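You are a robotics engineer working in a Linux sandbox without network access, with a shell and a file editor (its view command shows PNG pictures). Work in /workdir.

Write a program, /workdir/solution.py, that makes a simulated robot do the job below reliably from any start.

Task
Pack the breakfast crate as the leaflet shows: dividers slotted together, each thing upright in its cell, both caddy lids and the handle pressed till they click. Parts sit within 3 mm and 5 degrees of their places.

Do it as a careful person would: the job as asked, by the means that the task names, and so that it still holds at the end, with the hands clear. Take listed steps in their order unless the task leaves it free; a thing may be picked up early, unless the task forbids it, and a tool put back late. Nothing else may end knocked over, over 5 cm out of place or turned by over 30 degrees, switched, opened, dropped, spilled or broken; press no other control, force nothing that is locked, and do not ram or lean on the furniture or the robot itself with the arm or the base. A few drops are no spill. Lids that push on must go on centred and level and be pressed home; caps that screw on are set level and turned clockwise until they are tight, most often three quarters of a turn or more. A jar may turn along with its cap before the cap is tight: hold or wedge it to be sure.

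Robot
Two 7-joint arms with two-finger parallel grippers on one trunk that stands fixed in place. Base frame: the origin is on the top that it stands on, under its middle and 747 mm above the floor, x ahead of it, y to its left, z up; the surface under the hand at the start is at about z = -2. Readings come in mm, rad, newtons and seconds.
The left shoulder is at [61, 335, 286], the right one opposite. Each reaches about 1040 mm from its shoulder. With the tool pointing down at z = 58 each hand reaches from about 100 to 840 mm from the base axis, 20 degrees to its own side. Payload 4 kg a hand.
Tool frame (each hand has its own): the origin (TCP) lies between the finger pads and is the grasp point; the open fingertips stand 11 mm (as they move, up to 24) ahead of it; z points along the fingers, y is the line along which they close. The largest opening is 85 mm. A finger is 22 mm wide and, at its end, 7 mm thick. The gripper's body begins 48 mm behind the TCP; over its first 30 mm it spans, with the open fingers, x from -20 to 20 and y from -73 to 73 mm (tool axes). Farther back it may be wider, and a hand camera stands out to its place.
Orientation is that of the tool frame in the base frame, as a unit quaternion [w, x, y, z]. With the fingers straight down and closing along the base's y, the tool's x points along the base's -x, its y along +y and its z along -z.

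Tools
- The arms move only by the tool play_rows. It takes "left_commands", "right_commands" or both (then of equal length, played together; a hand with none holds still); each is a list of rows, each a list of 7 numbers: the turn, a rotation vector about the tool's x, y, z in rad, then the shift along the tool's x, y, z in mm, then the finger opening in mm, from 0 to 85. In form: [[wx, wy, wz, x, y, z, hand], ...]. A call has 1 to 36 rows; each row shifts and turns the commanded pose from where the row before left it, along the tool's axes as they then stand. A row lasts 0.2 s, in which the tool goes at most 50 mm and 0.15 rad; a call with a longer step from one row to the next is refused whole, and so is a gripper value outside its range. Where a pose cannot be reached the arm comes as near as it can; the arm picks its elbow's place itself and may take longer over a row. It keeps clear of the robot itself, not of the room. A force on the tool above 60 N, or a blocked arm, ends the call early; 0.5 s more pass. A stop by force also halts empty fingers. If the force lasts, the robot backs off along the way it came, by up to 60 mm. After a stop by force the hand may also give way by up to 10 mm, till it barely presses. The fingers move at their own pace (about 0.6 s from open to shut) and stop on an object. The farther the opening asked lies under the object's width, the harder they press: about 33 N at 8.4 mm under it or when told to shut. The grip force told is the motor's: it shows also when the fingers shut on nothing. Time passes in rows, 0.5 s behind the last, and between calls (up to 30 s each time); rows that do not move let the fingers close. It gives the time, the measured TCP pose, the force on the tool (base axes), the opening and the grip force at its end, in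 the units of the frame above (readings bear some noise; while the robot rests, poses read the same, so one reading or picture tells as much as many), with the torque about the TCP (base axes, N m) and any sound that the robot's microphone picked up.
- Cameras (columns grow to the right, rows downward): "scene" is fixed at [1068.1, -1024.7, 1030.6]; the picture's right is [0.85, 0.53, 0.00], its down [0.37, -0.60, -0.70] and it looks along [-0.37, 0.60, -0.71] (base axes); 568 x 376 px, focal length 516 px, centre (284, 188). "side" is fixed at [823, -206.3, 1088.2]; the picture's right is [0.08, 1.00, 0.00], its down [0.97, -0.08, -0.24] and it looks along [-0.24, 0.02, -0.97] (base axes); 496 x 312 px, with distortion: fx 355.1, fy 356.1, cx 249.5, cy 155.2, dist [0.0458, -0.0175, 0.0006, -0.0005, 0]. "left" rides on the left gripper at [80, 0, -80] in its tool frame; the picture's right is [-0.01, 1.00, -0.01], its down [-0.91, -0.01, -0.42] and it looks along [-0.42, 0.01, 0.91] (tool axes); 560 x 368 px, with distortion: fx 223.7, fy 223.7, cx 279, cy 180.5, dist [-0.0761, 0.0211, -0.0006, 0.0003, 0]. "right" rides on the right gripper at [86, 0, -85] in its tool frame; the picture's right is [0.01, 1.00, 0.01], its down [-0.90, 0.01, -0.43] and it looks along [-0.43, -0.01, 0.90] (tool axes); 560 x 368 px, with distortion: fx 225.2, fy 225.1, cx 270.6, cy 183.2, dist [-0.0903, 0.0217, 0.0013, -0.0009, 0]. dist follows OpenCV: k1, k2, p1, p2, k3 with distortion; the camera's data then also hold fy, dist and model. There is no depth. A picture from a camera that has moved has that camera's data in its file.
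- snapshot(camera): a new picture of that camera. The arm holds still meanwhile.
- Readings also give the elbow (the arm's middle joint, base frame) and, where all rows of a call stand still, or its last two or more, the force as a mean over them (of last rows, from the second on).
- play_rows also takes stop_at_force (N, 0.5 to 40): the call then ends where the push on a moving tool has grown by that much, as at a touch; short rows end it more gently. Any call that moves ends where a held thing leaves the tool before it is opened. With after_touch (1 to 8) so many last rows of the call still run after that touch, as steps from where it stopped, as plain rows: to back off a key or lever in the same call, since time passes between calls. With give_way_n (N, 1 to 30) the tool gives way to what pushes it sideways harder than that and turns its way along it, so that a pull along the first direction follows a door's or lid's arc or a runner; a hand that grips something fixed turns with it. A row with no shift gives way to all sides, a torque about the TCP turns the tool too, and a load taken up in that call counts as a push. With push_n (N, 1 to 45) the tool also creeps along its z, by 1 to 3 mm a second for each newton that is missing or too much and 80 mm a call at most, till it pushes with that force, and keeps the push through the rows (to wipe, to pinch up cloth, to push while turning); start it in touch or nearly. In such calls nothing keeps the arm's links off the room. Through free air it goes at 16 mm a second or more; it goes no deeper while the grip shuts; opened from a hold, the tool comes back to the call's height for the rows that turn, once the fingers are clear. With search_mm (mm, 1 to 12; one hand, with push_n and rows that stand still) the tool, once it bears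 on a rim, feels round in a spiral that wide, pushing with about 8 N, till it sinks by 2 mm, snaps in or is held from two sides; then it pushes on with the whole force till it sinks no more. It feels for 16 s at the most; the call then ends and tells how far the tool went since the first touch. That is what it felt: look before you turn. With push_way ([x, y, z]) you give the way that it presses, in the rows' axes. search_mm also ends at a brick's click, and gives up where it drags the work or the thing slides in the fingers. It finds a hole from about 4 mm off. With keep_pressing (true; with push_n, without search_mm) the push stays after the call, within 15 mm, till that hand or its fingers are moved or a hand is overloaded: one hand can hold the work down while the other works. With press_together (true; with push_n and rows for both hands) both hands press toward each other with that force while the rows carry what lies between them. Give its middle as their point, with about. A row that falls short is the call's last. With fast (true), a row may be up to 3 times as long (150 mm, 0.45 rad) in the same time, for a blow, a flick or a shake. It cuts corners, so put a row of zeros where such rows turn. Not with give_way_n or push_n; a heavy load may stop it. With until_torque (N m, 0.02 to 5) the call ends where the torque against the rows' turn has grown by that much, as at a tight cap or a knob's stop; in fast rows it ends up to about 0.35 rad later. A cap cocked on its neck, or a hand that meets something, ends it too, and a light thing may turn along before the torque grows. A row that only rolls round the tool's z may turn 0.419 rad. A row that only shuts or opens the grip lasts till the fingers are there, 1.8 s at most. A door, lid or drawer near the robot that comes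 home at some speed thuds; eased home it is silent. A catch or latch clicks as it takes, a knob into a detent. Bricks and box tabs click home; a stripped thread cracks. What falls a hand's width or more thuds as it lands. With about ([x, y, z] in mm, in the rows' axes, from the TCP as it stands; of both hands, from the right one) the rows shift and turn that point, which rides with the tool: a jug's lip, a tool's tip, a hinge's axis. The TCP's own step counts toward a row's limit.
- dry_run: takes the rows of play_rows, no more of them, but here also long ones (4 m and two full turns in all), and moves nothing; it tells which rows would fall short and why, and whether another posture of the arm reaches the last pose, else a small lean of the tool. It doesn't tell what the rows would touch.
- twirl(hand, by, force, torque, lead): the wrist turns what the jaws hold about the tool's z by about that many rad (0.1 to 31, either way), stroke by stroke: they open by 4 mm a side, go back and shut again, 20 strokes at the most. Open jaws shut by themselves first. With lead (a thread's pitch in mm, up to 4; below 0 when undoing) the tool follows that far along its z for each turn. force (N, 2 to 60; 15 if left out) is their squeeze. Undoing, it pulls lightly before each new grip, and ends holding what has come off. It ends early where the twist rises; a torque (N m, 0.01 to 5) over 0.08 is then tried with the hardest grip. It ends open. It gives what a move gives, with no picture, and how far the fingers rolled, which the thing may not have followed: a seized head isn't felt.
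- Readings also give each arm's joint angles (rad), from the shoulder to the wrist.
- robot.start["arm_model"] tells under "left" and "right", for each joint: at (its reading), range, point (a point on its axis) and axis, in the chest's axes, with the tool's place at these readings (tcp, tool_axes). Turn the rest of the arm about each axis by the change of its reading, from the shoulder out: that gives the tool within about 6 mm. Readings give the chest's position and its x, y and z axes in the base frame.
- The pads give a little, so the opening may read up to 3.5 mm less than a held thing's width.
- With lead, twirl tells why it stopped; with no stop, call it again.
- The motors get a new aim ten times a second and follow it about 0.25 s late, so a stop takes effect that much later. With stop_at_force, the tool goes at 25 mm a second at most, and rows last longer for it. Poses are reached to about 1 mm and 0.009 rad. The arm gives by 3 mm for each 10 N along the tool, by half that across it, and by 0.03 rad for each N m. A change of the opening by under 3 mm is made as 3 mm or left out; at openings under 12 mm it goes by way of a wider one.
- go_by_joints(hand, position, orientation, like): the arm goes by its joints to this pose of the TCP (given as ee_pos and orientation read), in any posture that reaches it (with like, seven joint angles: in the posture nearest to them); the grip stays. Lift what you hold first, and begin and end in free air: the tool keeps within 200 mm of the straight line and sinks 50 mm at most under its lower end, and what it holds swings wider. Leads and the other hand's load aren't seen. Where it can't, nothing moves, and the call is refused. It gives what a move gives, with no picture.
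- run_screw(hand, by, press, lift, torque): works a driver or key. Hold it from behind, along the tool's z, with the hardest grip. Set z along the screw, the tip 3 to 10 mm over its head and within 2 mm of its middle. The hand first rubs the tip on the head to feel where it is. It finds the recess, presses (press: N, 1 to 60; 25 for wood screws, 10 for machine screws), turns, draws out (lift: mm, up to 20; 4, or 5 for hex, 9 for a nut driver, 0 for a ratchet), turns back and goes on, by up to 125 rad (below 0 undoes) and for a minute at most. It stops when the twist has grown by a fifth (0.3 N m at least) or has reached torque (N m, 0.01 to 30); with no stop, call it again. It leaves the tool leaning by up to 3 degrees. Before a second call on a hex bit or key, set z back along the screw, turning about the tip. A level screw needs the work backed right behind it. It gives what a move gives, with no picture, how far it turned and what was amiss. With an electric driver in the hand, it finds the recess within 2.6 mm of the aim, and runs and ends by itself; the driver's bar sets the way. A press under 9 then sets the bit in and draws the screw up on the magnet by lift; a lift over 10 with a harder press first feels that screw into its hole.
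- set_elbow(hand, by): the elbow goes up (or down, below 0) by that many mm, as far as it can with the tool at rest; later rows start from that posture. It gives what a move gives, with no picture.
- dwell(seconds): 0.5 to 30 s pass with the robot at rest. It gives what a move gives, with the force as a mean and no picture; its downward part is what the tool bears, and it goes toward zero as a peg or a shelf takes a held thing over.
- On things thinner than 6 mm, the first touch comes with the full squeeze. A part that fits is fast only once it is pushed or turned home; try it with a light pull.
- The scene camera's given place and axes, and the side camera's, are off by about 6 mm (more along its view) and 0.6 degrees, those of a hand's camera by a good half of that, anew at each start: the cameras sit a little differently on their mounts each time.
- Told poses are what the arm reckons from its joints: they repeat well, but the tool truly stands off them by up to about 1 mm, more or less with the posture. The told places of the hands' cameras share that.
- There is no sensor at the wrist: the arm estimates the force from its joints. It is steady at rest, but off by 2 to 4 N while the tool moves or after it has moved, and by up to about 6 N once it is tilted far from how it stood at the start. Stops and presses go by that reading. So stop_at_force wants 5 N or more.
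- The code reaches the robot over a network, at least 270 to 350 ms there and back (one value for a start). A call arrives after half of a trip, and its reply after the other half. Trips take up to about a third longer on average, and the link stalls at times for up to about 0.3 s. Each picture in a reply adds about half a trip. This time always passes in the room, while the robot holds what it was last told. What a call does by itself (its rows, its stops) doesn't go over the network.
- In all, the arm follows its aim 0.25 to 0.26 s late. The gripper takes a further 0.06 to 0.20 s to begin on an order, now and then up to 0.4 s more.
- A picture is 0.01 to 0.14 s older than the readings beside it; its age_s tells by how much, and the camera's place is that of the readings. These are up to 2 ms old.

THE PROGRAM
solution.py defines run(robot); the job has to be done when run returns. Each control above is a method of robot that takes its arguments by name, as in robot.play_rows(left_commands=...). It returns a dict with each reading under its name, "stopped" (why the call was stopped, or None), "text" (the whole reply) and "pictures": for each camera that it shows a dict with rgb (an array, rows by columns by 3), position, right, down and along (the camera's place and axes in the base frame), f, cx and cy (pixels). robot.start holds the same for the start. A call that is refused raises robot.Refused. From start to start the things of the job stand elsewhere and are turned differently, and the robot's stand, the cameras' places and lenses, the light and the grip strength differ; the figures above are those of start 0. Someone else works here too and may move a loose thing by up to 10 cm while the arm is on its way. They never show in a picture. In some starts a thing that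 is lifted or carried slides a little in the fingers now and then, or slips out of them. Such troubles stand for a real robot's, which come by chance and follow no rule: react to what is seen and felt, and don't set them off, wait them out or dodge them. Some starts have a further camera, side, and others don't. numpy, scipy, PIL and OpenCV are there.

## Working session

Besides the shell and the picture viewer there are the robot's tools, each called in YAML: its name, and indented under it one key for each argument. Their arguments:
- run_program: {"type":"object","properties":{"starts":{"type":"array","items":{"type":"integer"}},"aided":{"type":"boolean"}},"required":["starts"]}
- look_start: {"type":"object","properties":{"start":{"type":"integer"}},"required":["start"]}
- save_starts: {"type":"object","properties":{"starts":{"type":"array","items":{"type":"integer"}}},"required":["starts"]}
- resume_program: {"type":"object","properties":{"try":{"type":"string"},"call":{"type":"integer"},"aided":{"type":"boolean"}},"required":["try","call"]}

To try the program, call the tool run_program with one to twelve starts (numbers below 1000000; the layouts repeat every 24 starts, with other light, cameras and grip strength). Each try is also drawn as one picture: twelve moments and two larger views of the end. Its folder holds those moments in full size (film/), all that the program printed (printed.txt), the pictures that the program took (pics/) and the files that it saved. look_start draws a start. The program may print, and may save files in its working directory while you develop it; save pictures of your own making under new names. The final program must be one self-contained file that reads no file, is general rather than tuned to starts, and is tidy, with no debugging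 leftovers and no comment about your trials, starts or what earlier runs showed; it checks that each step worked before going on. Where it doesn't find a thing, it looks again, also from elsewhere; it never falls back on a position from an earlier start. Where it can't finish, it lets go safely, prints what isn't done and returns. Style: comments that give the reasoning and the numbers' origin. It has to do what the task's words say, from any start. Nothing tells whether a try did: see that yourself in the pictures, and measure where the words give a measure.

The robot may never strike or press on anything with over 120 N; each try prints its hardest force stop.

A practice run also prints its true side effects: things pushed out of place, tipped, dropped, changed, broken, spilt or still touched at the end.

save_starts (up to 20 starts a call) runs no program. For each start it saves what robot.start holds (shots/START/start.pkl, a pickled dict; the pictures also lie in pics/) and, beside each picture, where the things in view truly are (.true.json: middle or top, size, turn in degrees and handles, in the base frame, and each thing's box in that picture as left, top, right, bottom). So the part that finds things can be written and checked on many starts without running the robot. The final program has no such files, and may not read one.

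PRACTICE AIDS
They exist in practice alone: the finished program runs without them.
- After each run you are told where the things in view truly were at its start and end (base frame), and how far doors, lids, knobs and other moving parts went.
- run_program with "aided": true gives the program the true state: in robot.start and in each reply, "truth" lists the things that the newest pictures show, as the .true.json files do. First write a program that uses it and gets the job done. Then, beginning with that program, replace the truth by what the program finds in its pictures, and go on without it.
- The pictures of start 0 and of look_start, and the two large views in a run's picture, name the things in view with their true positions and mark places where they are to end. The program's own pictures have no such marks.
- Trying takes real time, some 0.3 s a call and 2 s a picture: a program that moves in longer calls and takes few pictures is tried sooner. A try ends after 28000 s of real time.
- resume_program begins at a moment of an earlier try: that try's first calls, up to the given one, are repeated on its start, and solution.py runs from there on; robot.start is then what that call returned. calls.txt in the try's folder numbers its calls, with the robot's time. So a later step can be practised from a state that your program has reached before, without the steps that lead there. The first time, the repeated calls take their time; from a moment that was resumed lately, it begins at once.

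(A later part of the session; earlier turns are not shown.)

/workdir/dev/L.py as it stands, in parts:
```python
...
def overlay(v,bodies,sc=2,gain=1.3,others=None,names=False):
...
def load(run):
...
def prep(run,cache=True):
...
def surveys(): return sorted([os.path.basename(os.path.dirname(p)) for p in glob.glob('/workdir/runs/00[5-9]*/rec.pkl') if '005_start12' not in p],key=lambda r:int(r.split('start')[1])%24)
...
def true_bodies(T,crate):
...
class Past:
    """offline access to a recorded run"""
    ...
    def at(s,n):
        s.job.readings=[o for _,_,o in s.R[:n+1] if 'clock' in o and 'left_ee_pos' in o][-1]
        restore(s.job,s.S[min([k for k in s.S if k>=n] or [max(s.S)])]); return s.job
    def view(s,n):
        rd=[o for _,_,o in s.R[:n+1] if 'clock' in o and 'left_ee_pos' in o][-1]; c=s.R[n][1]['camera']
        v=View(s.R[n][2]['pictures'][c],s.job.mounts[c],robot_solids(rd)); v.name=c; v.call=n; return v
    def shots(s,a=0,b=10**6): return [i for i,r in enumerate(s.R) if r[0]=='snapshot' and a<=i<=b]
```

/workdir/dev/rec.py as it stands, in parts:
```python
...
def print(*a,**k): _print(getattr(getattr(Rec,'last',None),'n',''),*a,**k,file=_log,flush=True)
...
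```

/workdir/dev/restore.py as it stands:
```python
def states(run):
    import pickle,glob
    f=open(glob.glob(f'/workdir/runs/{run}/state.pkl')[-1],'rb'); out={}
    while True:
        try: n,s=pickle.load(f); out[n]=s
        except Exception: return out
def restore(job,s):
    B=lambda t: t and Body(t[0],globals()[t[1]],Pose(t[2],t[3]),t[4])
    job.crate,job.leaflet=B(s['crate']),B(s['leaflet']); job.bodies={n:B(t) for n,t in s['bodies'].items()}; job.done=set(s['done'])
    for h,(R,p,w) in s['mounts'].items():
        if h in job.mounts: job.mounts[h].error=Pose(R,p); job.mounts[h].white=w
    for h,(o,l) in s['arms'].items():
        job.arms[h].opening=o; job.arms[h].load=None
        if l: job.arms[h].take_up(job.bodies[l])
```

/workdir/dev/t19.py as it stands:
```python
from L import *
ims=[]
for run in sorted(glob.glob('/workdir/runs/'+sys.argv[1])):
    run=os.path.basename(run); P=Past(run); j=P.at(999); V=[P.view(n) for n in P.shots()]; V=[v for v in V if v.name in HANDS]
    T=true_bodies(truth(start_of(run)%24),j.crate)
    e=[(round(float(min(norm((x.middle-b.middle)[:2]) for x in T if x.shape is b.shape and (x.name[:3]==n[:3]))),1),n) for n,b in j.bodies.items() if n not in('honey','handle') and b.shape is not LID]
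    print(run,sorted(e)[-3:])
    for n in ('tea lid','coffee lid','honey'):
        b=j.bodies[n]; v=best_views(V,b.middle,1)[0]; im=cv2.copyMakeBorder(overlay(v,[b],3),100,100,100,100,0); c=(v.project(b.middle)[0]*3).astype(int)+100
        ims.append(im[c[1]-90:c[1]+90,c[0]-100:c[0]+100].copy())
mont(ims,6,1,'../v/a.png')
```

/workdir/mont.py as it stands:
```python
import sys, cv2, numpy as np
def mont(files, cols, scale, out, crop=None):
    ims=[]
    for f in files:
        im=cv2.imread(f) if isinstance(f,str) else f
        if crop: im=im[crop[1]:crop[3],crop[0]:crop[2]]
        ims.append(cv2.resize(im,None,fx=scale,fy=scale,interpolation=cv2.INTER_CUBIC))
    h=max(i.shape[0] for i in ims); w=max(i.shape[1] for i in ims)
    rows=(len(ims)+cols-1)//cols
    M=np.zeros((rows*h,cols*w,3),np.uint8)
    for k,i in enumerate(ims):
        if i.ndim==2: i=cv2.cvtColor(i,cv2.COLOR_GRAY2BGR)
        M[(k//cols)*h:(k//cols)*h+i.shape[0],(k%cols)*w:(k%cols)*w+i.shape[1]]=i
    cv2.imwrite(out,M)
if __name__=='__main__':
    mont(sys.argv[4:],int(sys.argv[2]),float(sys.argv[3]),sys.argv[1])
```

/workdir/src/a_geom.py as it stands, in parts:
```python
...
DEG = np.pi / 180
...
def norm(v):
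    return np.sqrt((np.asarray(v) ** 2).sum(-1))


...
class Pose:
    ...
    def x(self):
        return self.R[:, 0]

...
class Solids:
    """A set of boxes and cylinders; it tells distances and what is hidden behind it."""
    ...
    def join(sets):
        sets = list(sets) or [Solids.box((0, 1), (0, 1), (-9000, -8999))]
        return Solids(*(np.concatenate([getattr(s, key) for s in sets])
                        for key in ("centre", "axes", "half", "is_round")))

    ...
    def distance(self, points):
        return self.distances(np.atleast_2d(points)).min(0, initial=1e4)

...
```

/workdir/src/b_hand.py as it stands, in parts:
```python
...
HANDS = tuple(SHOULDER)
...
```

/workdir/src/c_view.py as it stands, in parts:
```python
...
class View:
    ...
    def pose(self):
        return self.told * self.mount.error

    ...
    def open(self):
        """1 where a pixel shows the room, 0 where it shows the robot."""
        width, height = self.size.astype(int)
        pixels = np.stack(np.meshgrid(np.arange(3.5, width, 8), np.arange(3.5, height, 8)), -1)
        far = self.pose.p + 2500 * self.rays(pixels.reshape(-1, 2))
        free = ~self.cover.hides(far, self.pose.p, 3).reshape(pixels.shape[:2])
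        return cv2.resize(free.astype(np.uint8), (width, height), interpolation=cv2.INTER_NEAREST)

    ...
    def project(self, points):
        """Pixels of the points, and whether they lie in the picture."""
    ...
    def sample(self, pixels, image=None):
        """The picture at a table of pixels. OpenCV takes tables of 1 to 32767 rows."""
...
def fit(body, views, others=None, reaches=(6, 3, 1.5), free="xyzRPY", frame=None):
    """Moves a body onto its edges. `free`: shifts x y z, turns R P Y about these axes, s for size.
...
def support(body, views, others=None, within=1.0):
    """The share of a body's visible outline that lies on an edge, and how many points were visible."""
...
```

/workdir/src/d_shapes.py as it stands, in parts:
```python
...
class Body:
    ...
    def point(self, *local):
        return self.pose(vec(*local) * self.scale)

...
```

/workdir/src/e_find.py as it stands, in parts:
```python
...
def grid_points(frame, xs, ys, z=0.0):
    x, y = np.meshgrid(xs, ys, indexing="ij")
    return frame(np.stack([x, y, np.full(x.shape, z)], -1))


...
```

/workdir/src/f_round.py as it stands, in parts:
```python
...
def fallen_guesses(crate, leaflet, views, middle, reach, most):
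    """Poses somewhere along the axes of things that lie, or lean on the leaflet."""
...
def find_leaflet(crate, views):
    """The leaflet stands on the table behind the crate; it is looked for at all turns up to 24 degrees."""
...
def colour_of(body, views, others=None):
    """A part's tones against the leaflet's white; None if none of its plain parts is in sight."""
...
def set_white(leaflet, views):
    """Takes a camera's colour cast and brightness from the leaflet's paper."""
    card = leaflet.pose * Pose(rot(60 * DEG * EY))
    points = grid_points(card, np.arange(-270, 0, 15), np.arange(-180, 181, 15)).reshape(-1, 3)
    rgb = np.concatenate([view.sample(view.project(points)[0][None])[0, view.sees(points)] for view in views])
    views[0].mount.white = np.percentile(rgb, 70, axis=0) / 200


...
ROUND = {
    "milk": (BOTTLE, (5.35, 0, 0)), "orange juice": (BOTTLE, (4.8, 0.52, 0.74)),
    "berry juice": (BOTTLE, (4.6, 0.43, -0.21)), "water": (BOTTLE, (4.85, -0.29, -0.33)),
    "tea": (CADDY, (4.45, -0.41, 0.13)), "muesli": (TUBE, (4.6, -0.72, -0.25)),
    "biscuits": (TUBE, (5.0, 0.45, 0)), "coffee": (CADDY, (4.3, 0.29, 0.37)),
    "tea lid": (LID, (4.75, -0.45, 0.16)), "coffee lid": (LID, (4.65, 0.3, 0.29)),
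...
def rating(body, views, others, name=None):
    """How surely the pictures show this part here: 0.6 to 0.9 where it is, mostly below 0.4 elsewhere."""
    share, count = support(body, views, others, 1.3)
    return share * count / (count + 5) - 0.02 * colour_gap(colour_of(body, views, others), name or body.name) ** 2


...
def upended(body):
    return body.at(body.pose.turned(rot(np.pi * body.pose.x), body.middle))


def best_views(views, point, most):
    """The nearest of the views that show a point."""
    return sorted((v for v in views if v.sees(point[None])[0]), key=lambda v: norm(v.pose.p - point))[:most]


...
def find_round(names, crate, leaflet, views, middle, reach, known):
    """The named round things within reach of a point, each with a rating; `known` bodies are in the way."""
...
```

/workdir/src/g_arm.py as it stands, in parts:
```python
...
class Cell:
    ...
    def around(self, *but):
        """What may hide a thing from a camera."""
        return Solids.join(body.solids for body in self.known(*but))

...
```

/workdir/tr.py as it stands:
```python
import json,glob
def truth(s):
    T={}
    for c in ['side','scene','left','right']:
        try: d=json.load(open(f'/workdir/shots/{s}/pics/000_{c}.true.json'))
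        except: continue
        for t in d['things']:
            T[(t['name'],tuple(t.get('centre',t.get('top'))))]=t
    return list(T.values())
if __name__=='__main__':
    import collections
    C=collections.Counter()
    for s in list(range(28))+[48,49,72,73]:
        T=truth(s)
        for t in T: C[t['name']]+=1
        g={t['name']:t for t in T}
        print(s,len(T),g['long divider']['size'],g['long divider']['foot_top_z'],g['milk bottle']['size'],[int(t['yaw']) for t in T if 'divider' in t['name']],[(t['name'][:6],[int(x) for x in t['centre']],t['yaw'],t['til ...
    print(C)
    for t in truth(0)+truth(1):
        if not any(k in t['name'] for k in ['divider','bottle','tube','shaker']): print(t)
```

run_program:
  starts: [38,40,41,42,44,45,46,47]

```text
start 38: the program ran to its end; ended at 94 s after 59 calls; force stops 0; side effects: none; picture: runs/011_start38/film.png
truly, at the start (base frame, mm): long divider middle [520.0, 310.0, 26.0], turned 7.0 degrees; long divider middle [508.0, 358.0, 26.0], turned 7.0 degrees; short divider middle [525.0, 223.0, 26.0], turned 7.0 degrees; short divider middle [521.0, 256.0, 26.0], turned 7.0 degrees; short divider middle [523.0, 280.0, 26.0], turned 9.0 degrees; milk bottle middle [454.0, -235.0, 60.0], turned -61.0 degrees; orange juice bottle middle [663.0, -304.0, 60.0], turned 167.0 degrees; berry juice bottle middle [562.0, -148.0, 60.0], turned -90.0 degrees; water bottle middle [371.0, -354.0, 17.0], turned 99.0 degrees; tea caddy middle [633.0, -383.0, 34.0], turned 65.0 degrees; muesli tube middle [403.0, -147.0, 41.0], turned -173.0 degrees; biscuit tube middle [717.0, -374.0, 41.0], turned -38.0 degrees; coffee caddy middle [391.0, -64.0, 34.0], turned 105.0 degrees; jam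 jar middle [611.0, -203.0, 36.0], turned -137.0 degrees; salt shaker middle [446.0, -147.0, 40.0], turned 118.0 degrees; pepper shaker middle [550.0, -291.0, 40.0], turned -79.0 degrees
truly, at the end (base frame, mm): long divider middle [520.0, 310.0, 26.0], turned 7.0 degrees; long divider middle [508.0, 358.0, 26.0], turned 7.0 degrees; short divider middle [525.0, 223.0, 26.0], turned 7.0 degrees; short divider middle [521.0, 256.0, 26.0], turned 7.0 degrees; short divider middle [523.0, 280.0, 26.0], turned 9.0 degrees; milk bottle middle [454.0, -235.0, 60.0], turned -61.0 degrees; orange juice bottle middle [663.0, -304.0, 60.0], turned 167.0 degrees; berry juice bottle middle [562.0, -148.0, 60.0], turned -90.0 degrees; water bottle middle [371.0, -354.0, 17.0], turned 99.0 degrees; tea caddy middle [633.0, -383.0, 34.0], turned 65.0 degrees; muesli tube middle [403.0, -147.0, 41.0], turned -173.0 degrees; biscuit tube middle [717.0, -374.0, 41.0], turned -38.0 degrees; coffee caddy middle [391.0, -64.0, 34.0], turned 105.0 degrees; jam jar middle [611.0, -203.0, 36.0], turned -137.0 degrees; salt shaker middle [446.0, -147.0, 40.0], turned 118.0 degrees; pepper shaker middle [550.0, -291.0, 40.0], turned -79.0 degrees
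missing []

start 40: the program ran to its end; ended at 106 s after 59 calls; force stops 0; side effects: none; picture: runs/011_start40/film.png
truly, at the start (base frame, mm): long divider middle [503.0, 335.0, 30.0], turned 1.0 degrees; long divider middle [495.0, 354.0, 30.0], turned 1.0 degrees; short divider middle [506.0, 230.0, 30.0], turned 1.0 degrees; short divider middle [505.0, 265.0, 30.0], turned 1.0 degrees; short divider middle [504.0, 300.0, 30.0], turned 1.0 degrees; milk bottle middle [282.0, -333.0, 20.0], turned -93.0 degrees; orange juice bottle middle [559.0, -459.0, 20.0], turned 0.0 degrees; berry juice bottle middle [390.0, -139.0, 65.0], turned 46.0 degrees; water bottle middle [435.0, -229.0, 65.0], turned 64.0 degrees; tea caddy middle [627.0, -360.0, 47.0], turned 119.0 degrees; muesli tube middle [284.0, -226.0, 20.0], turned -84.0 degrees; biscuit tube middle [508.0, -447.0, 21.0], turned 176.0 degrees; coffee caddy middle [468.0, -172.0, 47.0], turned 144.0 degrees; jam jar middle [575.0, -223.0, 40.0], turned 60.0 degrees; salt shaker middle [443.0, -334.0, 44.0], turned 156.0 degrees; pepper shaker middle [626.0, -104.0, 44.0], turned 176.0 degrees
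truly, at the end (base frame, mm): long divider middle [503.0, 335.0, 30.0], turned 1.0 degrees; long divider middle [495.0, 354.0, 30.0], turned 1.0 degrees; short divider middle [506.0, 230.0, 30.0], turned 1.0 degrees; short divider middle [505.0, 265.0, 30.0], turned 1.0 degrees; short divider middle [504.0, 300.0, 30.0], turned 1.0 degrees; milk bottle middle [282.0, -333.0, 20.0], turned -93.0 degrees; orange juice bottle middle [559.0, -459.0, 20.0], turned 0.0 degrees; berry juice bottle middle [390.0, -139.0, 65.0], turned 46.0 degrees; water bottle middle [435.0, -229.0, 65.0], turned 64.0 degrees; tea caddy middle [627.0, -360.0, 47.0], turned 119.0 degrees; muesli tube middle [284.0, -226.0, 20.0], turned -84.0 degrees; biscuit tube middle [508.0, -447.0, 21.0], turned 176.0 degrees; coffee caddy middle [468.0, -172.0, 47.0], turned 144.0 degrees; jam jar middle [575.0, -223.0, 40.0], turned 60.0 degrees; salt shaker middle [443.0, -334.0, 44.0], turned 156.0 degrees; pepper shaker middle [626.0, -104.0, 44.0], turned 176.0 degrees
missing []

start 41: the program ran to its end; ended at 102 s after 59 calls; force stops 0; side effects: none; picture: runs/011_start41/film.png
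truly, at the start (base frame, mm): long divider middle [501.0, 370.0, 27.0], turned 11.0 degrees; long divider middle [487.0, 414.0, 27.0], turned 12.0 degrees; short divider middle [520.0, 270.0, 27.0], turned 11.0 degrees; short divider middle [513.0, 304.0, 27.0], turned 11.0 degrees; short divider middle [507.0, 337.0, 27.0], turned 11.0 degrees; milk bottle middle [544.0, -405.0, 18.0], turned 9.0 degrees; orange juice bottle middle [667.0, -332.0, 53.0], turned 51.0 degrees; berry juice bottle middle [414.0, -108.0, 53.0], turned 98.0 degrees; water bottle middle [536.0, -90.0, 61.0], turned -109.0 degrees; tea caddy middle [549.0, -227.0, 43.0], turned 80.0 degrees; muesli tube middle [479.0, -259.0, 50.0], turned 112.0 degrees; biscuit tube middle [645.0, -216.0, 50.0], turned -51.0 degrees; coffee caddy middle [708.0, -58.0, 43.0], turned -72.0 degrees; jam jar middle [721.0, -143.0, 37.0], turned -39.0 degrees; salt shaker middle [578.0, -177.0, 41.0], turned 20.0 degrees; pepper shaker middle [614.0, -77.0, 41.0], turned -24.0 degrees
truly, at the end (base frame, mm): long divider middle [501.0, 370.0, 27.0], turned 11.0 degrees; long divider middle [487.0, 414.0, 27.0], turned 12.0 degrees; short divider middle [520.0, 270.0, 27.0], turned 11.0 degrees; short divider middle [513.0, 304.0, 27.0], turned 11.0 degrees; short divider middle [507.0, 337.0, 27.0], turned 11.0 degrees; milk bottle middle [544.0, -405.0, 18.0], turned 9.0 degrees; orange juice bottle middle [667.0, -332.0, 53.0], turned 51.0 degrees; berry juice bottle middle [414.0, -108.0, 53.0], turned 98.0 degrees; water bottle middle [536.0, -90.0, 61.0], turned -109.0 degrees; tea caddy middle [549.0, -227.0, 43.0], turned 80.0 degrees; muesli tube middle [479.0, -259.0, 50.0], turned 112.0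 degrees; biscuit tube middle [645.0, -216.0, 50.0], turned -51.0 degrees; coffee caddy middle [708.0, -58.0, 43.0], turned -72.0 degrees; jam jar middle [721.0, -143.0, 37.0], turned -39.0 degrees; salt shaker middle [578.0, -177.0, 41.0], turned 20.0 degrees; pepper shaker middle [614.0, -77.0, 41.0], turned -24.0 degrees
missing []

start 42: the program ran to its end; ended at 98 s after 61 calls; force stops 0; side effects: none; picture: runs/011_start42/film.png
truly, at the start (base frame, mm): long divider middle [548.0, 288.0, 26.0], turned 1.0 degrees; long divider middle [547.0, 323.0, 26.0], turned 1.0 degrees; short divider middle [555.0, 161.0, 26.0], turned 6.0 degrees; short divider middle [549.0, 219.0, 26.0], turned 1.0 degrees; short divider middle [543.0, 269.0, 26.0], turned 0.0 degrees; milk bottle middle [314.0, -277.0, 16.0], turned -89.0 degrees; orange juice bottle middle [680.0, -395.0, 61.0], turned -57.0 degrees; berry juice bottle middle [440.0, -188.0, 61.0], turned 131.0 degrees; water bottle middle [512.0, -355.0, 61.0], turned 27.0 degrees; tea caddy middle [520.0, -222.0, 42.0], turned -85.0 degrees; muesli tube middle [322.0, -181.0, 16.0], turned -84.0 degrees; biscuit tube middle [679.0, -209.0, 50.0], turned -97.0 degrees; coffee caddy middle [451.0, -269.0, 42.0], turned 168.0 degrees; jam jar middle [569.0, -309.0, 36.0], turned -136.0 degrees; salt shaker middle [663.0, -127.0, 40.0], turned -84.0 degrees; pepper shaker middle [604.0, -399.0, 40.0], turned -108.0 degrees
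truly, at the end (base frame, mm): long divider middle [548.0, 288.0, 26.0], turned 1.0 degrees; long divider middle [547.0, 323.0, 26.0], turned 1.0 degrees; short divider middle [555.0, 161.0, 26.0], turned 6.0 degrees; short divider middle [549.0, 219.0, 26.0], turned 1.0 degrees; short divider middle [543.0, 269.0, 26.0], turned 0.0 degrees; milk bottle middle [314.0, -277.0, 16.0], turned -89.0 degrees; orange juice bottle middle [680.0, -395.0, 61.0], turned -57.0 degrees; berry juice bottle middle [440.0, -188.0, 61.0], turned 131.0 degrees; water bottle middle [512.0, -355.0, 61.0], turned 27.0 degrees; tea caddy middle [520.0, -222.0, 42.0], turned -85.0 degrees; muesli tube middle [322.0, -181.0, 16.0], turned -84.0 degrees; biscuit tube middle [679.0, -209.0, 50.0], turned -97.0 degrees; coffee caddy middle [451.0, -269.0, 42.0], turned 168.0 degrees; jam jar middle [569.0, -309.0, 36.0], turned -136.0 degrees; salt shaker middle [663.0, -127.0, 40.0], turned -84.0 degrees; pepper shaker middle [604.0, -399.0, 40.0], turned -108.0 degrees
missing []

start 44: the program ran to its end; ended at 99 s after 59 calls; force stops 0; side effects: none; picture: runs/011_start44/film.png
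truly, at the start (base frame, mm): long divider middle [516.0, 313.0, 30.0], turned 9.0 degrees; long divider middle [512.0, 370.0, 30.0], turned 10.0 degrees; short divider middle [525.0, 198.0, 30.0], turned 7.0 degrees; short divider middle [527.0, 252.0, 30.0], turned 9.0 degrees; short divider middle [522.0, 288.0, 31.0], turned 9.0 degrees; milk bottle middle [617.0, -178.0, 66.0], turned 160.0 degrees; orange juice bottle middle [647.0, -337.0, 66.0], turned 160.0 degrees; berry juice bottle middle [491.0, -161.0, 66.0], turned 60.0 degrees; water bottle middle [513.0, -334.0, 66.0], turned -12.0 degrees; tea caddy middle [728.0, -268.0, 47.0], turned -38.0 degrees; muesli tube middle [473.0, -248.0, 55.0], turned -86.0 degrees; biscuit tube middle [561.0, -151.0, 55.0], turned -104.0 degrees; coffee caddy middle [579.0, -340.0, 47.0], turned -83.0 degrees; jam jar middle [737.0, -185.0, 41.0], turned 50.0 degrees; salt shaker middle [473.0, -392.0, 45.0], turned -28.0 degrees; pepper shaker middle [760.0, -439.0, 19.0], turned -174.0 degrees
truly, at the end (base frame, mm): long divider middle [516.0, 313.0, 30.0], turned 9.0 degrees; long divider middle [512.0, 370.0, 30.0], turned 10.0 degrees; short divider middle [525.0, 198.0, 30.0], turned 7.0 degrees; short divider middle [527.0, 252.0, 30.0], turned 9.0 degrees; short divider middle [522.0, 288.0, 31.0], turned 9.0 degrees; milk bottle middle [617.0, -178.0, 66.0], turned 160.0 degrees; orange juice bottle middle [647.0, -337.0, 66.0], turned 160.0 degrees; berry juice bottle middle [491.0, -161.0, 66.0], turned 60.0 degrees; water bottle middle [513.0, -334.0, 66.0], turned -12.0 degrees; tea caddy middle [728.0, -268.0, 47.0], turned -38.0 degrees; muesli tube middle [473.0, -248.0, 55.0], turned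 -86.0 degrees; biscuit tube middle [561.0, -151.0, 55.0], turned -104.0 degrees; coffee caddy middle [579.0, -340.0, 47.0], turned -83.0 degrees; jam jar middle [737.0, -185.0, 41.0], turned 50.0 degrees; salt shaker middle [473.0, -392.0, 45.0], turned -28.0 degrees; pepper shaker middle [760.0, -439.0, 19.0], turned -174.0 degrees
missing []

start 45: the program ran to its end; ended at 106 s after 59 calls; force stops 0; side effects: none; picture: runs/011_start45/film.png
truly, at the start (base frame, mm): long divider middle [688.0, 280.0, 23.0], turned -33.0 degrees; long divider middle [706.0, 309.0, 23.0], turned -33.0 degrees; short divider middle [619.0, 181.0, 23.0], turned -27.0 degrees; short divider middle [650.0, 221.0, 23.0], turned -33.0 degrees; short divider middle [669.0, 250.0, 23.0], turned -33.0 degrees; milk bottle middle [149.0, -122.0, 13.0], turned 57.0 degrees; orange juice bottle middle [444.0, -238.0, 58.0], turned 22.0 degrees; berry juice bottle middle [346.0, -156.0, 58.0], turned -167.0 degrees; water bottle middle [173.0, -258.0, 49.0], turned 45.0 degrees; tea caddy middle [270.0, -103.0, 39.0], turned -80.0 degrees; muesli tube middle [424.0, -291.0, 47.0], turned 32.0 degrees; biscuit tube middle [457.0, -341.0, 47.0], turned -32.0 degrees; coffee caddy middle [254.0, -253.0, 39.0], turned -127.0 degrees; jam jar middle [334.0, -400.0, 13.0], turned -32.0 degrees; salt shaker middle [321.0, -55.0, 37.0], turned 50.0 degrees; pepper shaker middle [390.0, -98.0, 37.0], turned -117.0 degrees
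truly, at the end (base frame, mm): long divider middle [688.0, 280.0, 23.0], turned -33.0 degrees; long divider middle [706.0, 309.0, 23.0], turned -33.0 degrees; short divider middle [619.0, 181.0, 23.0], turned -27.0 degrees; short divider middle [650.0, 221.0, 23.0], turned -33.0 degrees; short divider middle [669.0, 250.0, 23.0], turned -33.0 degrees; milk bottle middle [149.0, -122.0, 13.0], turned 57.0 degrees; orange juice bottle middle [444.0, -238.0, 58.0], turned 22.0 degrees; berry juice bottle middle [346.0, -156.0, 58.0], turned -167.0 degrees; water bottle middle [173.0, -258.0, 49.0], turned 45.0 degrees; tea caddy middle [270.0, -103.0, 39.0], turned -80.0 degrees; muesli tube middle [424.0, -291.0, 47.0], turned 32.0 degrees; biscuit tube middle [457.0, -341.0, 47.0], turned -32.0 degrees; coffee caddy middle [254.0, -253.0, 39.0], turned -127.0 degrees; jam jar middle [334.0, -400.0, 13.0], turned -32.0 degrees; salt shaker middle [321.0, -55.0, 37.0], turned 50.0 degrees; pepper shaker middle [390.0, -98.0, 37.0], turned -117.0 degrees
missing []

start 46: the program ran to its end; ended at 103 s after 59 calls; force stops 0; side effects: none; picture: runs/011_start46/film.png
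truly, at the start (base frame, mm): long divider middle [575.0, 322.0, 28.0], turned 2.0 degrees; long divider middle [574.0, 357.0, 28.0], turned 2.0 degrees; short divider middle [578.0, 215.0, 28.0], turned 2.0 degrees; short divider middle [577.0, 250.0, 28.0], turned 2.0 degrees; short divider middle [576.0, 286.0, 28.0], turned 2.0 degrees; milk bottle middle [471.0, -272.0, 64.0], turned 47.0 degrees; orange juice bottle middle [463.0, -163.0, 64.0], turned 2.0 degrees; berry juice bottle middle [633.0, -168.0, 64.0], turned -84.0 degrees; water bottle middle [558.0, -367.0, 64.0], turned -57.0 degrees; tea caddy middle [608.0, -301.0, 45.0], turned 173.0 degrees; muesli tube middle [354.0, -389.0, 18.0], turned 96.0 degrees; biscuit tube middle [628.0, -469.0, 18.0], turned 180.0 degrees; coffee caddy middle [537.0, -171.0, 45.0], turned 145.0 degrees; jam jar middle [739.0, -199.0, 39.0], turned -154.0 degrees; salt shaker middle [370.0, -233.0, 17.0], turned 88.0 degrees; pepper shaker middle [714.0, -106.0, 43.0], turned 21.0 degrees
truly, at the end (base frame, mm): long divider middle [575.0, 322.0, 28.0], turned 2.0 degrees; long divider middle [574.0, 357.0, 28.0], turned 2.0 degrees; short divider middle [578.0, 215.0, 28.0], turned 2.0 degrees; short divider middle [577.0, 250.0, 28.0], turned 2.0 degrees; short divider middle [576.0, 286.0, 28.0], turned 2.0 degrees; milk bottle middle [471.0, -272.0, 64.0], turned 47.0 degrees; orange juice bottle middle [463.0, -163.0, 64.0], turned 2.0 degrees; berry juice bottle middle [633.0, -168.0, 64.0], turned -84.0 degrees; water bottle middle [558.0, -367.0, 64.0], turned -57.0 degrees; tea caddy middle [608.0, -301.0, 45.0], turned 173.0 degrees; muesli tube middle [354.0, -389.0, 18.0], turned 96.0 degrees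; biscuit tube middle [628.0, -469.0, 18.0], turned 180.0 degrees; coffee caddy middle [537.0, -171.0, 45.0], turned 145.0 degrees; jam jar middle [739.0, -199.0, 39.0], turned -154.0 degrees; salt shaker middle [370.0, -233.0, 17.0], turned 88.0 degrees; pepper shaker middle [714.0, -106.0, 43.0], turned 21.0 degrees
missing []

start 47: the program ran to its end; ended at 99 s after 61 calls; force stops 0; side effects: none; picture: runs/011_start47/film.png
truly, at the start (base frame, mm): long divider middle [416.0, 352.0, 22.0], turned 10.0 degrees; long divider middle [421.0, 401.0, 22.0], turned 9.0 degrees; short divider middle [438.0, 238.0, 22.0], turned 9.0 degrees; short divider middle [444.0, 287.0, 22.0], turned 10.0 degrees; short divider middle [430.0, 336.0, 22.0], turned 9.0 degrees; milk bottle middle [477.0, -214.0, 56.0], turned 144.0 degrees; orange juice bottle middle [608.0, -394.0, 12.0], turned -173.0 degrees; berry juice bottle middle [685.0, -269.0, 56.0], turned -118.0 degrees; water bottle middle [518.0, -356.0, 48.0], turned -79.0 degrees; tea caddy middle [558.0, -180.0, 38.0], turned -38.0 degrees; muesli tube middle [411.0, -193.0, 45.0], turned -146.0 degrees; biscuit tube middle [452.0, -314.0, 45.0], turned 29.0 degrees; coffee caddy middle [522.0, -262.0, 38.0], turned 108.0 degrees; jam jar middle [465.0, -129.0, 32.0], turned 114.0 degrees; salt shaker middle [381.0, -127.0, 36.0], turned 20.0 degrees; pepper shaker middle [666.0, -141.0, 36.0], turned -154.0 degrees
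truly, at the end (base frame, mm): long divider middle [416.0, 352.0, 22.0], turned 10.0 degrees; long divider middle [421.0, 401.0, 22.0], turned 9.0 degrees; short divider middle [438.0, 238.0, 22.0], turned 9.0 degrees; short divider middle [444.0, 287.0, 22.0], turned 10.0 degrees; short divider middle [430.0, 336.0, 22.0], turned 9.0 degrees; milk bottle middle [477.0, -214.0, 56.0], turned 144.0 degrees; orange juice bottle middle [608.0, -394.0, 12.0], turned -173.0 degrees; berry juice bottle middle [685.0, -269.0, 56.0], turned -118.0 degrees; water bottle middle [518.0, -356.0, 48.0], turned -79.0 degrees; tea caddy middle [558.0, -180.0, 38.0], turned -38.0 degrees; muesli tube middle [411.0, -193.0, 45.0], turned -146.0 degrees; biscuit tube middle [452.0, -314.0, 45.0], turned 29.0 degrees; coffee caddy middle [522.0, -262.0, 38.0], turned 108.0 degrees; jam jar middle [465.0, -129.0, 32.0], turned 114.0 degrees; salt shaker middle [381.0, -127.0, 36.0], turned 20.0 degrees; pepper shaker middle [666.0, -141.0, 36.0], turned -154.0 degrees
missing ['orange juice']
```

```bash
cd /workdir; for r in runs/011*; do echo $r $(grep -E "lid|honey" $r/log.txt | cut -d' ' -f2- | tr -s ' '); done; grep -h "#\|dry" runs/011*/log.txt | cut -c1-300; cd dev; python t19.py '011*'; cat > t20.py <<'EOF'
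from L import *
P=Past('011_start47'); j=P.at(999); V=[P.view(n) for n in P.shots()]; V=[v for v in V if v.name in HANDS]
T=[b for b in true_bodies(truth(23),j.crate) if b.name=='orange'][0]; T.name='orange juice'
near=best_views(V,T.middle,4); ims=[]
for b in (T,upended(T)):
    fit(b,near,j.around(),(5,3,2)); print(rating(b,near,j.around()),support(b,near,j.around(),1.3),colour_of(b,near,j.around()),b.middle,b.pose.z)
G=fallen_guesses(j.crate,j.leaflet,V[8:]+V[:1],j.crate.point(-20,-220,0),470,30)
print([(round(float(s),2),int(norm(p.p-T.middle)),int(j.around().distance(p.p)[0])) for s,p in G])
for v in near:
    im=cv2.copyMakeBorder(overlay(v,[T],3),200,200,200,200,0); c=(v.project(T.middle)[0]*3).astype(int)+200
    ims.append(im[c[1]-150:c[1]+150,c[0]-170:c[0]+170].copy())
mont(ims,4,1,'../v/a.png')
EOF
python t20.py
```

```text
runs/011_start38 honey [ 156.8 -118.5 0. ] 0 coffee lid [175.7 40.8 0.7] 2 tea lid [138.1 -31.1 -0.8] 1
runs/011_start40 tea lid [184.8 31.4 0. ] 2 coffee lid [133. -29. -0.2] 4 honey [ 156.8 -364.5 -0. ] 0
runs/011_start41 coffee lid [151.5 2.3 0. ] 1 honey [ 178.8 -419.4 -8.8] 0 tea lid [ 146.1 -101.2 -0.6] 1
runs/011_start42 honey [ 62.6 -207. -0. ] 0 coffee lid [189.4 -29.1 -1.8] 18 tea lid [181.4 154.2 -2.2] 5
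runs/011_start44 coffee lid [183.3 -9.8 0.4] 2 tea lid [182. 94.9 0.6] 4 honey [ 169.9 -159.6 0. ] 0
runs/011_start45 honey [ 141.7 -173.1 -0. ] 0 coffee lid [188.9 -56.1 -1.9] 17 tea lid [182.5 90.1 -0.1] 3
runs/011_start46 honey [ 144.7 -282.7 -0. ] 0 tea lid [173.9 25.7 0.1] 1 coffee lid [146.7 -70.9 0.4] 1
runs/011_start47 tea lid [180.1 127.1 -0.6] 22 coffee lid [135.7 -66.4 -0. ] 1 honey [ 59.9 -205.5 -0. ] 0
011_start38 [(1.3, 'orange juice'), (1.4, 'milk'), (1.6, 'tea')]
011_start40 [(0.7, 'short divider 3'), (0.7, 'water'), (0.9, 'long divider 2')]
011_start41 [(0.8, 'pepper'), (0.8, 'short divider 3'), (1.0, 'long divider 2')]
011_start42 [(1.6, 'coffee'), (1.6, 'pepper'), (1.7, 'jam')]
011_start44 [(1.1, 'coffee'), (1.1, 'short divider 2'), (1.1, 'water')]
011_start45 [(0.8, 'jam'), (0.9, 'biscuits'), (1.2, 'water')]
011_start46 [(0.9, 'biscuits'), (0.9, 'jam'), (1.0, 'muesli')]
011_start47 [(1.0, 'pepper'), (1.1, 'jam'), (1.2, 'tea')]
0.2902363458025967 (np.float64(0.7819978544899225), 264) [4.71 0.46 1.77] [ 607.74 -393.88   11.32] [ 0.12 -0.99  0.01]
0.23479871137741737 (np.float64(0.4944812738699917), 256) [4.74 0.46 1.48] [ 607.34 -393.3    10.2 ] [-0.18  0.98  0.09]
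[(0.65, 694, 1), (0.64, 697, 1), (0.56, 701, 2), (0.54, 32, 68), (0.52, 642, 9), (0.49, 640, 8), (0.39, 1, 76), (0.39, 649, 7), (0.34, 456, -20), (0.32, 604, -14), (0.29, 425, -4), (0.29, 255, -8), (0.27, 633, -3), (0.27, 477, -13), (0.25, 623, -9)]
```

View /workdir/v/a.png

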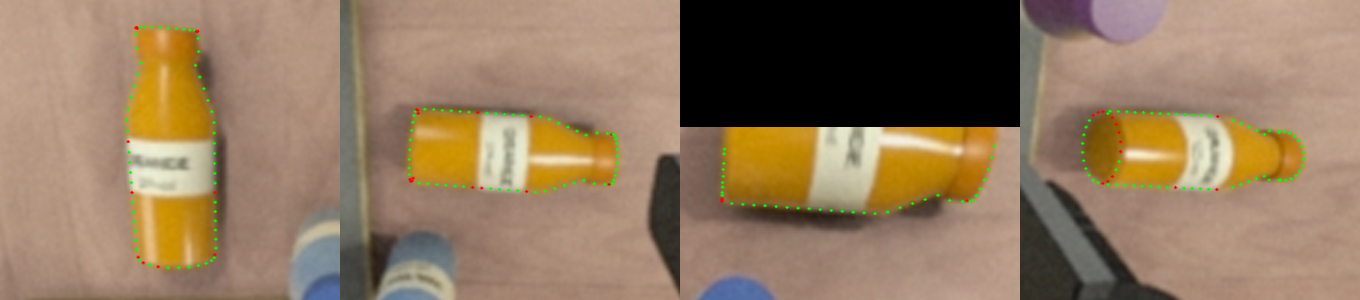

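```bash
cd /workdir/dev; cat > t21.py <<'EOF'
from L import *
D={}
for run in sorted(glob.glob('/workdir/runs/01[01]*')):
    run=os.path.basename(run); P=Past(run); j=P.at(999); V=[P.view(n) for n in P.shots()]; V=[v for v in V if v.name in HANDS]
    for n in ROUND:
        if n in j.bodies:
            b=j.bodies[n]; near=best_views(V[8:]+V[:1],b.middle,7); D.setdefault(n,[]).append(np.r_[colour_of(b,near,j.around(b)),rating(b,near,j.around(b)),b.tilt])
for run in surveys():
    if run[:3] not in('005','006'): continue
    crate,H,V,M=prep(run); lf=find_leaflet(crate,H); set_white(lf,H[:8]); set_white(lf,H[8:])
    G=find_round(list(ROUND),crate,lf,H[8:]+H[:1],crate.point(-20,-220,0),470,[crate,lf])
    for n,(r,b) in G.items():
        o=Solids.join([x.solids for _,x in G.values() if x is not b]+[crate.solids,lf.solids]); near=best_views(H[8:]+H[:1],b.middle,7); D[n].append(np.r_[colour_of(b,near,o),r,b.tilt])
D['orange juice'].append([4.71,.46,1.77,.29,1.57])
pickle.dump(D,open('/tmp/col.pkl','wb'))
for n in D:
    a=np.array(D[n]); h=np.arctan2(a[:,2],a[:,1])/DEG; c=np.hypot(a[:,1],a[:,2]); h0=np.arctan2(*np.median(a[:,[2,1]],0))/DEG; h=(h-h0+180)%360-180+h0
    print(f'{n:13}',len(a),'L',np.percentile(a[:,0],[0,50,100]),'hue',np.percentile(h,[0,10,50,90,100]).round(),'chroma',np.percentile(c,[0,10,50,90,100]),'rating',np.sort(a[:,3])[:3])
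EOF
python t21.py
```

```text
milk          23 L [5.09 5.42 5.64] hue [ 10.  26. 135. 239. 261.] chroma [0.01 0.03 0.05 0.07 0.12] rating [0.71 0.72 0.78]
orange juice  23 L [4.55 4.79 5.03] hue [44. 49. 57. 66. 75.] chroma [0.68 0.8  0.92 1.3  1.83] rating [0.29 0.66 0.68]
berry juice   23 L [4.37 4.58 4.92] hue [-43. -39. -29. -16. -13.] chroma [0.32 0.37 0.46 0.55 0.59] rating [0.6  0.61 0.63]
water         23 L [4.66 4.88 5.27] hue [-137. -135. -129. -124. -114.] chroma [0.29 0.34 0.46 0.53 0.58] rating [0.69 0.72 0.73]
tea           23 L [4.14 4.33 4.72] hue [115. 124. 163. 169. 175.] chroma [0.27 0.32 0.41 0.5  0.53] rating [0.61 0.65 0.66]
muesli        23 L [4.38 4.73 4.97] hue [-168. -164. -158. -153. -149.] chroma [0.62 0.66 0.71 0.91 0.97] rating [0.66 0.66 0.77]
biscuits      23 L [4.89 5.12 5.5 ] hue [-8. -5.  6. 13. 20.] chroma [0.36 0.36 0.43 0.51 0.6 ] rating [0.63 0.67 0.71]
coffee        23 L [3.98 4.22 4.5 ] hue [32. 39. 50. 53. 61.] chroma [0.27 0.32 0.42 0.52 0.64] rating [0.66 0.66 0.67]
tea lid       23 L [4.58 4.81 5.27] hue [151. 153. 163. 167. 195.] chroma [0.27 0.35 0.46 0.58 0.65] rating [0.64 0.7  0.77]
coffee lid    23 L [4.48 4.72 4.93] hue [20. 32. 41. 55. 57.] chroma [0.27 0.33 0.41 0.51 0.63] rating [0.71 0.73 0.74]
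jam           23 L [4.27 4.51 4.9 ] hue [ 9. 11. 20. 31. 43.] chroma [0.81 0.84 1.06 1.2  1.41] rating [0.62 0.64 0.69]
salt          23 L [5.11 5.34 5.72] hue [  9.  51. 141. 220. 241.] chroma [0.01 0.02 0.04 0.07 0.17] rating [0.69 0.7  0.7 ]
pepper        23 L [4.07 4.21 4.45] hue [-153. -113.  -66.   63.   79.] chroma [0.01 0.01 0.04 0.09 0.25] rating [0.7  0.71 0.71]
honey         23 L [4.74 4.9  5.04] hue [69. 71. 78. 83. 86.] chroma [0.63 0.69 0.88 1.25 1.4 ] rating [0.66 0.72 0.72]
```

```bash
cd /workdir/dev; cat > t22.py <<'EOF'
from L import *
D=pickle.load(open('/tmp/col.pkl','rb'))
for n in D: print(n,np.median(np.array(D[n])[:,:3],0))
ims=[]
for run in sorted(glob.glob('/workdir/runs/01[01]*')):
    run=os.path.basename(run); P=Past(run); j=P.at(999); V=[P.view(n) for n in P.shots()]; V=[v for v in V if v.name in HANDS]
    G=grid_points(j.crate.pose,np.arange(-420,300,3.5),np.arange(-760,760,3.5),0); best=np.full(G.shape[:2],1e9); im=np.zeros(G.shape[:2]+(3,))
    for v in V:
        px,s=v.project(G); s&=v.sample(px,v.open)>.5; d=norm(G-v.pose.p); k=s&(d<best); im[k]=(v.sample(px)/v.mount.white)[k]; best[k]=d[k]
    ims.append(np.clip(im[...,::-1],0,255).astype(np.uint8))
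mont(ims,4,1,'../v/a.png')
EOF
python t22.py
```

```text
milk [ 5.42 -0.01  0.01]
orange juice [4.79 0.54 0.82]
berry juice [ 4.58  0.39 -0.21]
water [ 4.88 -0.28 -0.35]
tea [ 4.33 -0.39  0.14]
muesli [ 4.73 -0.68 -0.28]
biscuits [5.12 0.43 0.04]
coffee [4.22 0.28 0.3 ]
tea lid [ 4.81 -0.43  0.15]
coffee lid [4.72 0.31 0.28]
jam [4.51 0.93 0.37]
salt [ 5.34 -0.01  0.01]
pepper [ 4.21  0.   -0.01]
honey [4.9  0.19 0.86]
```

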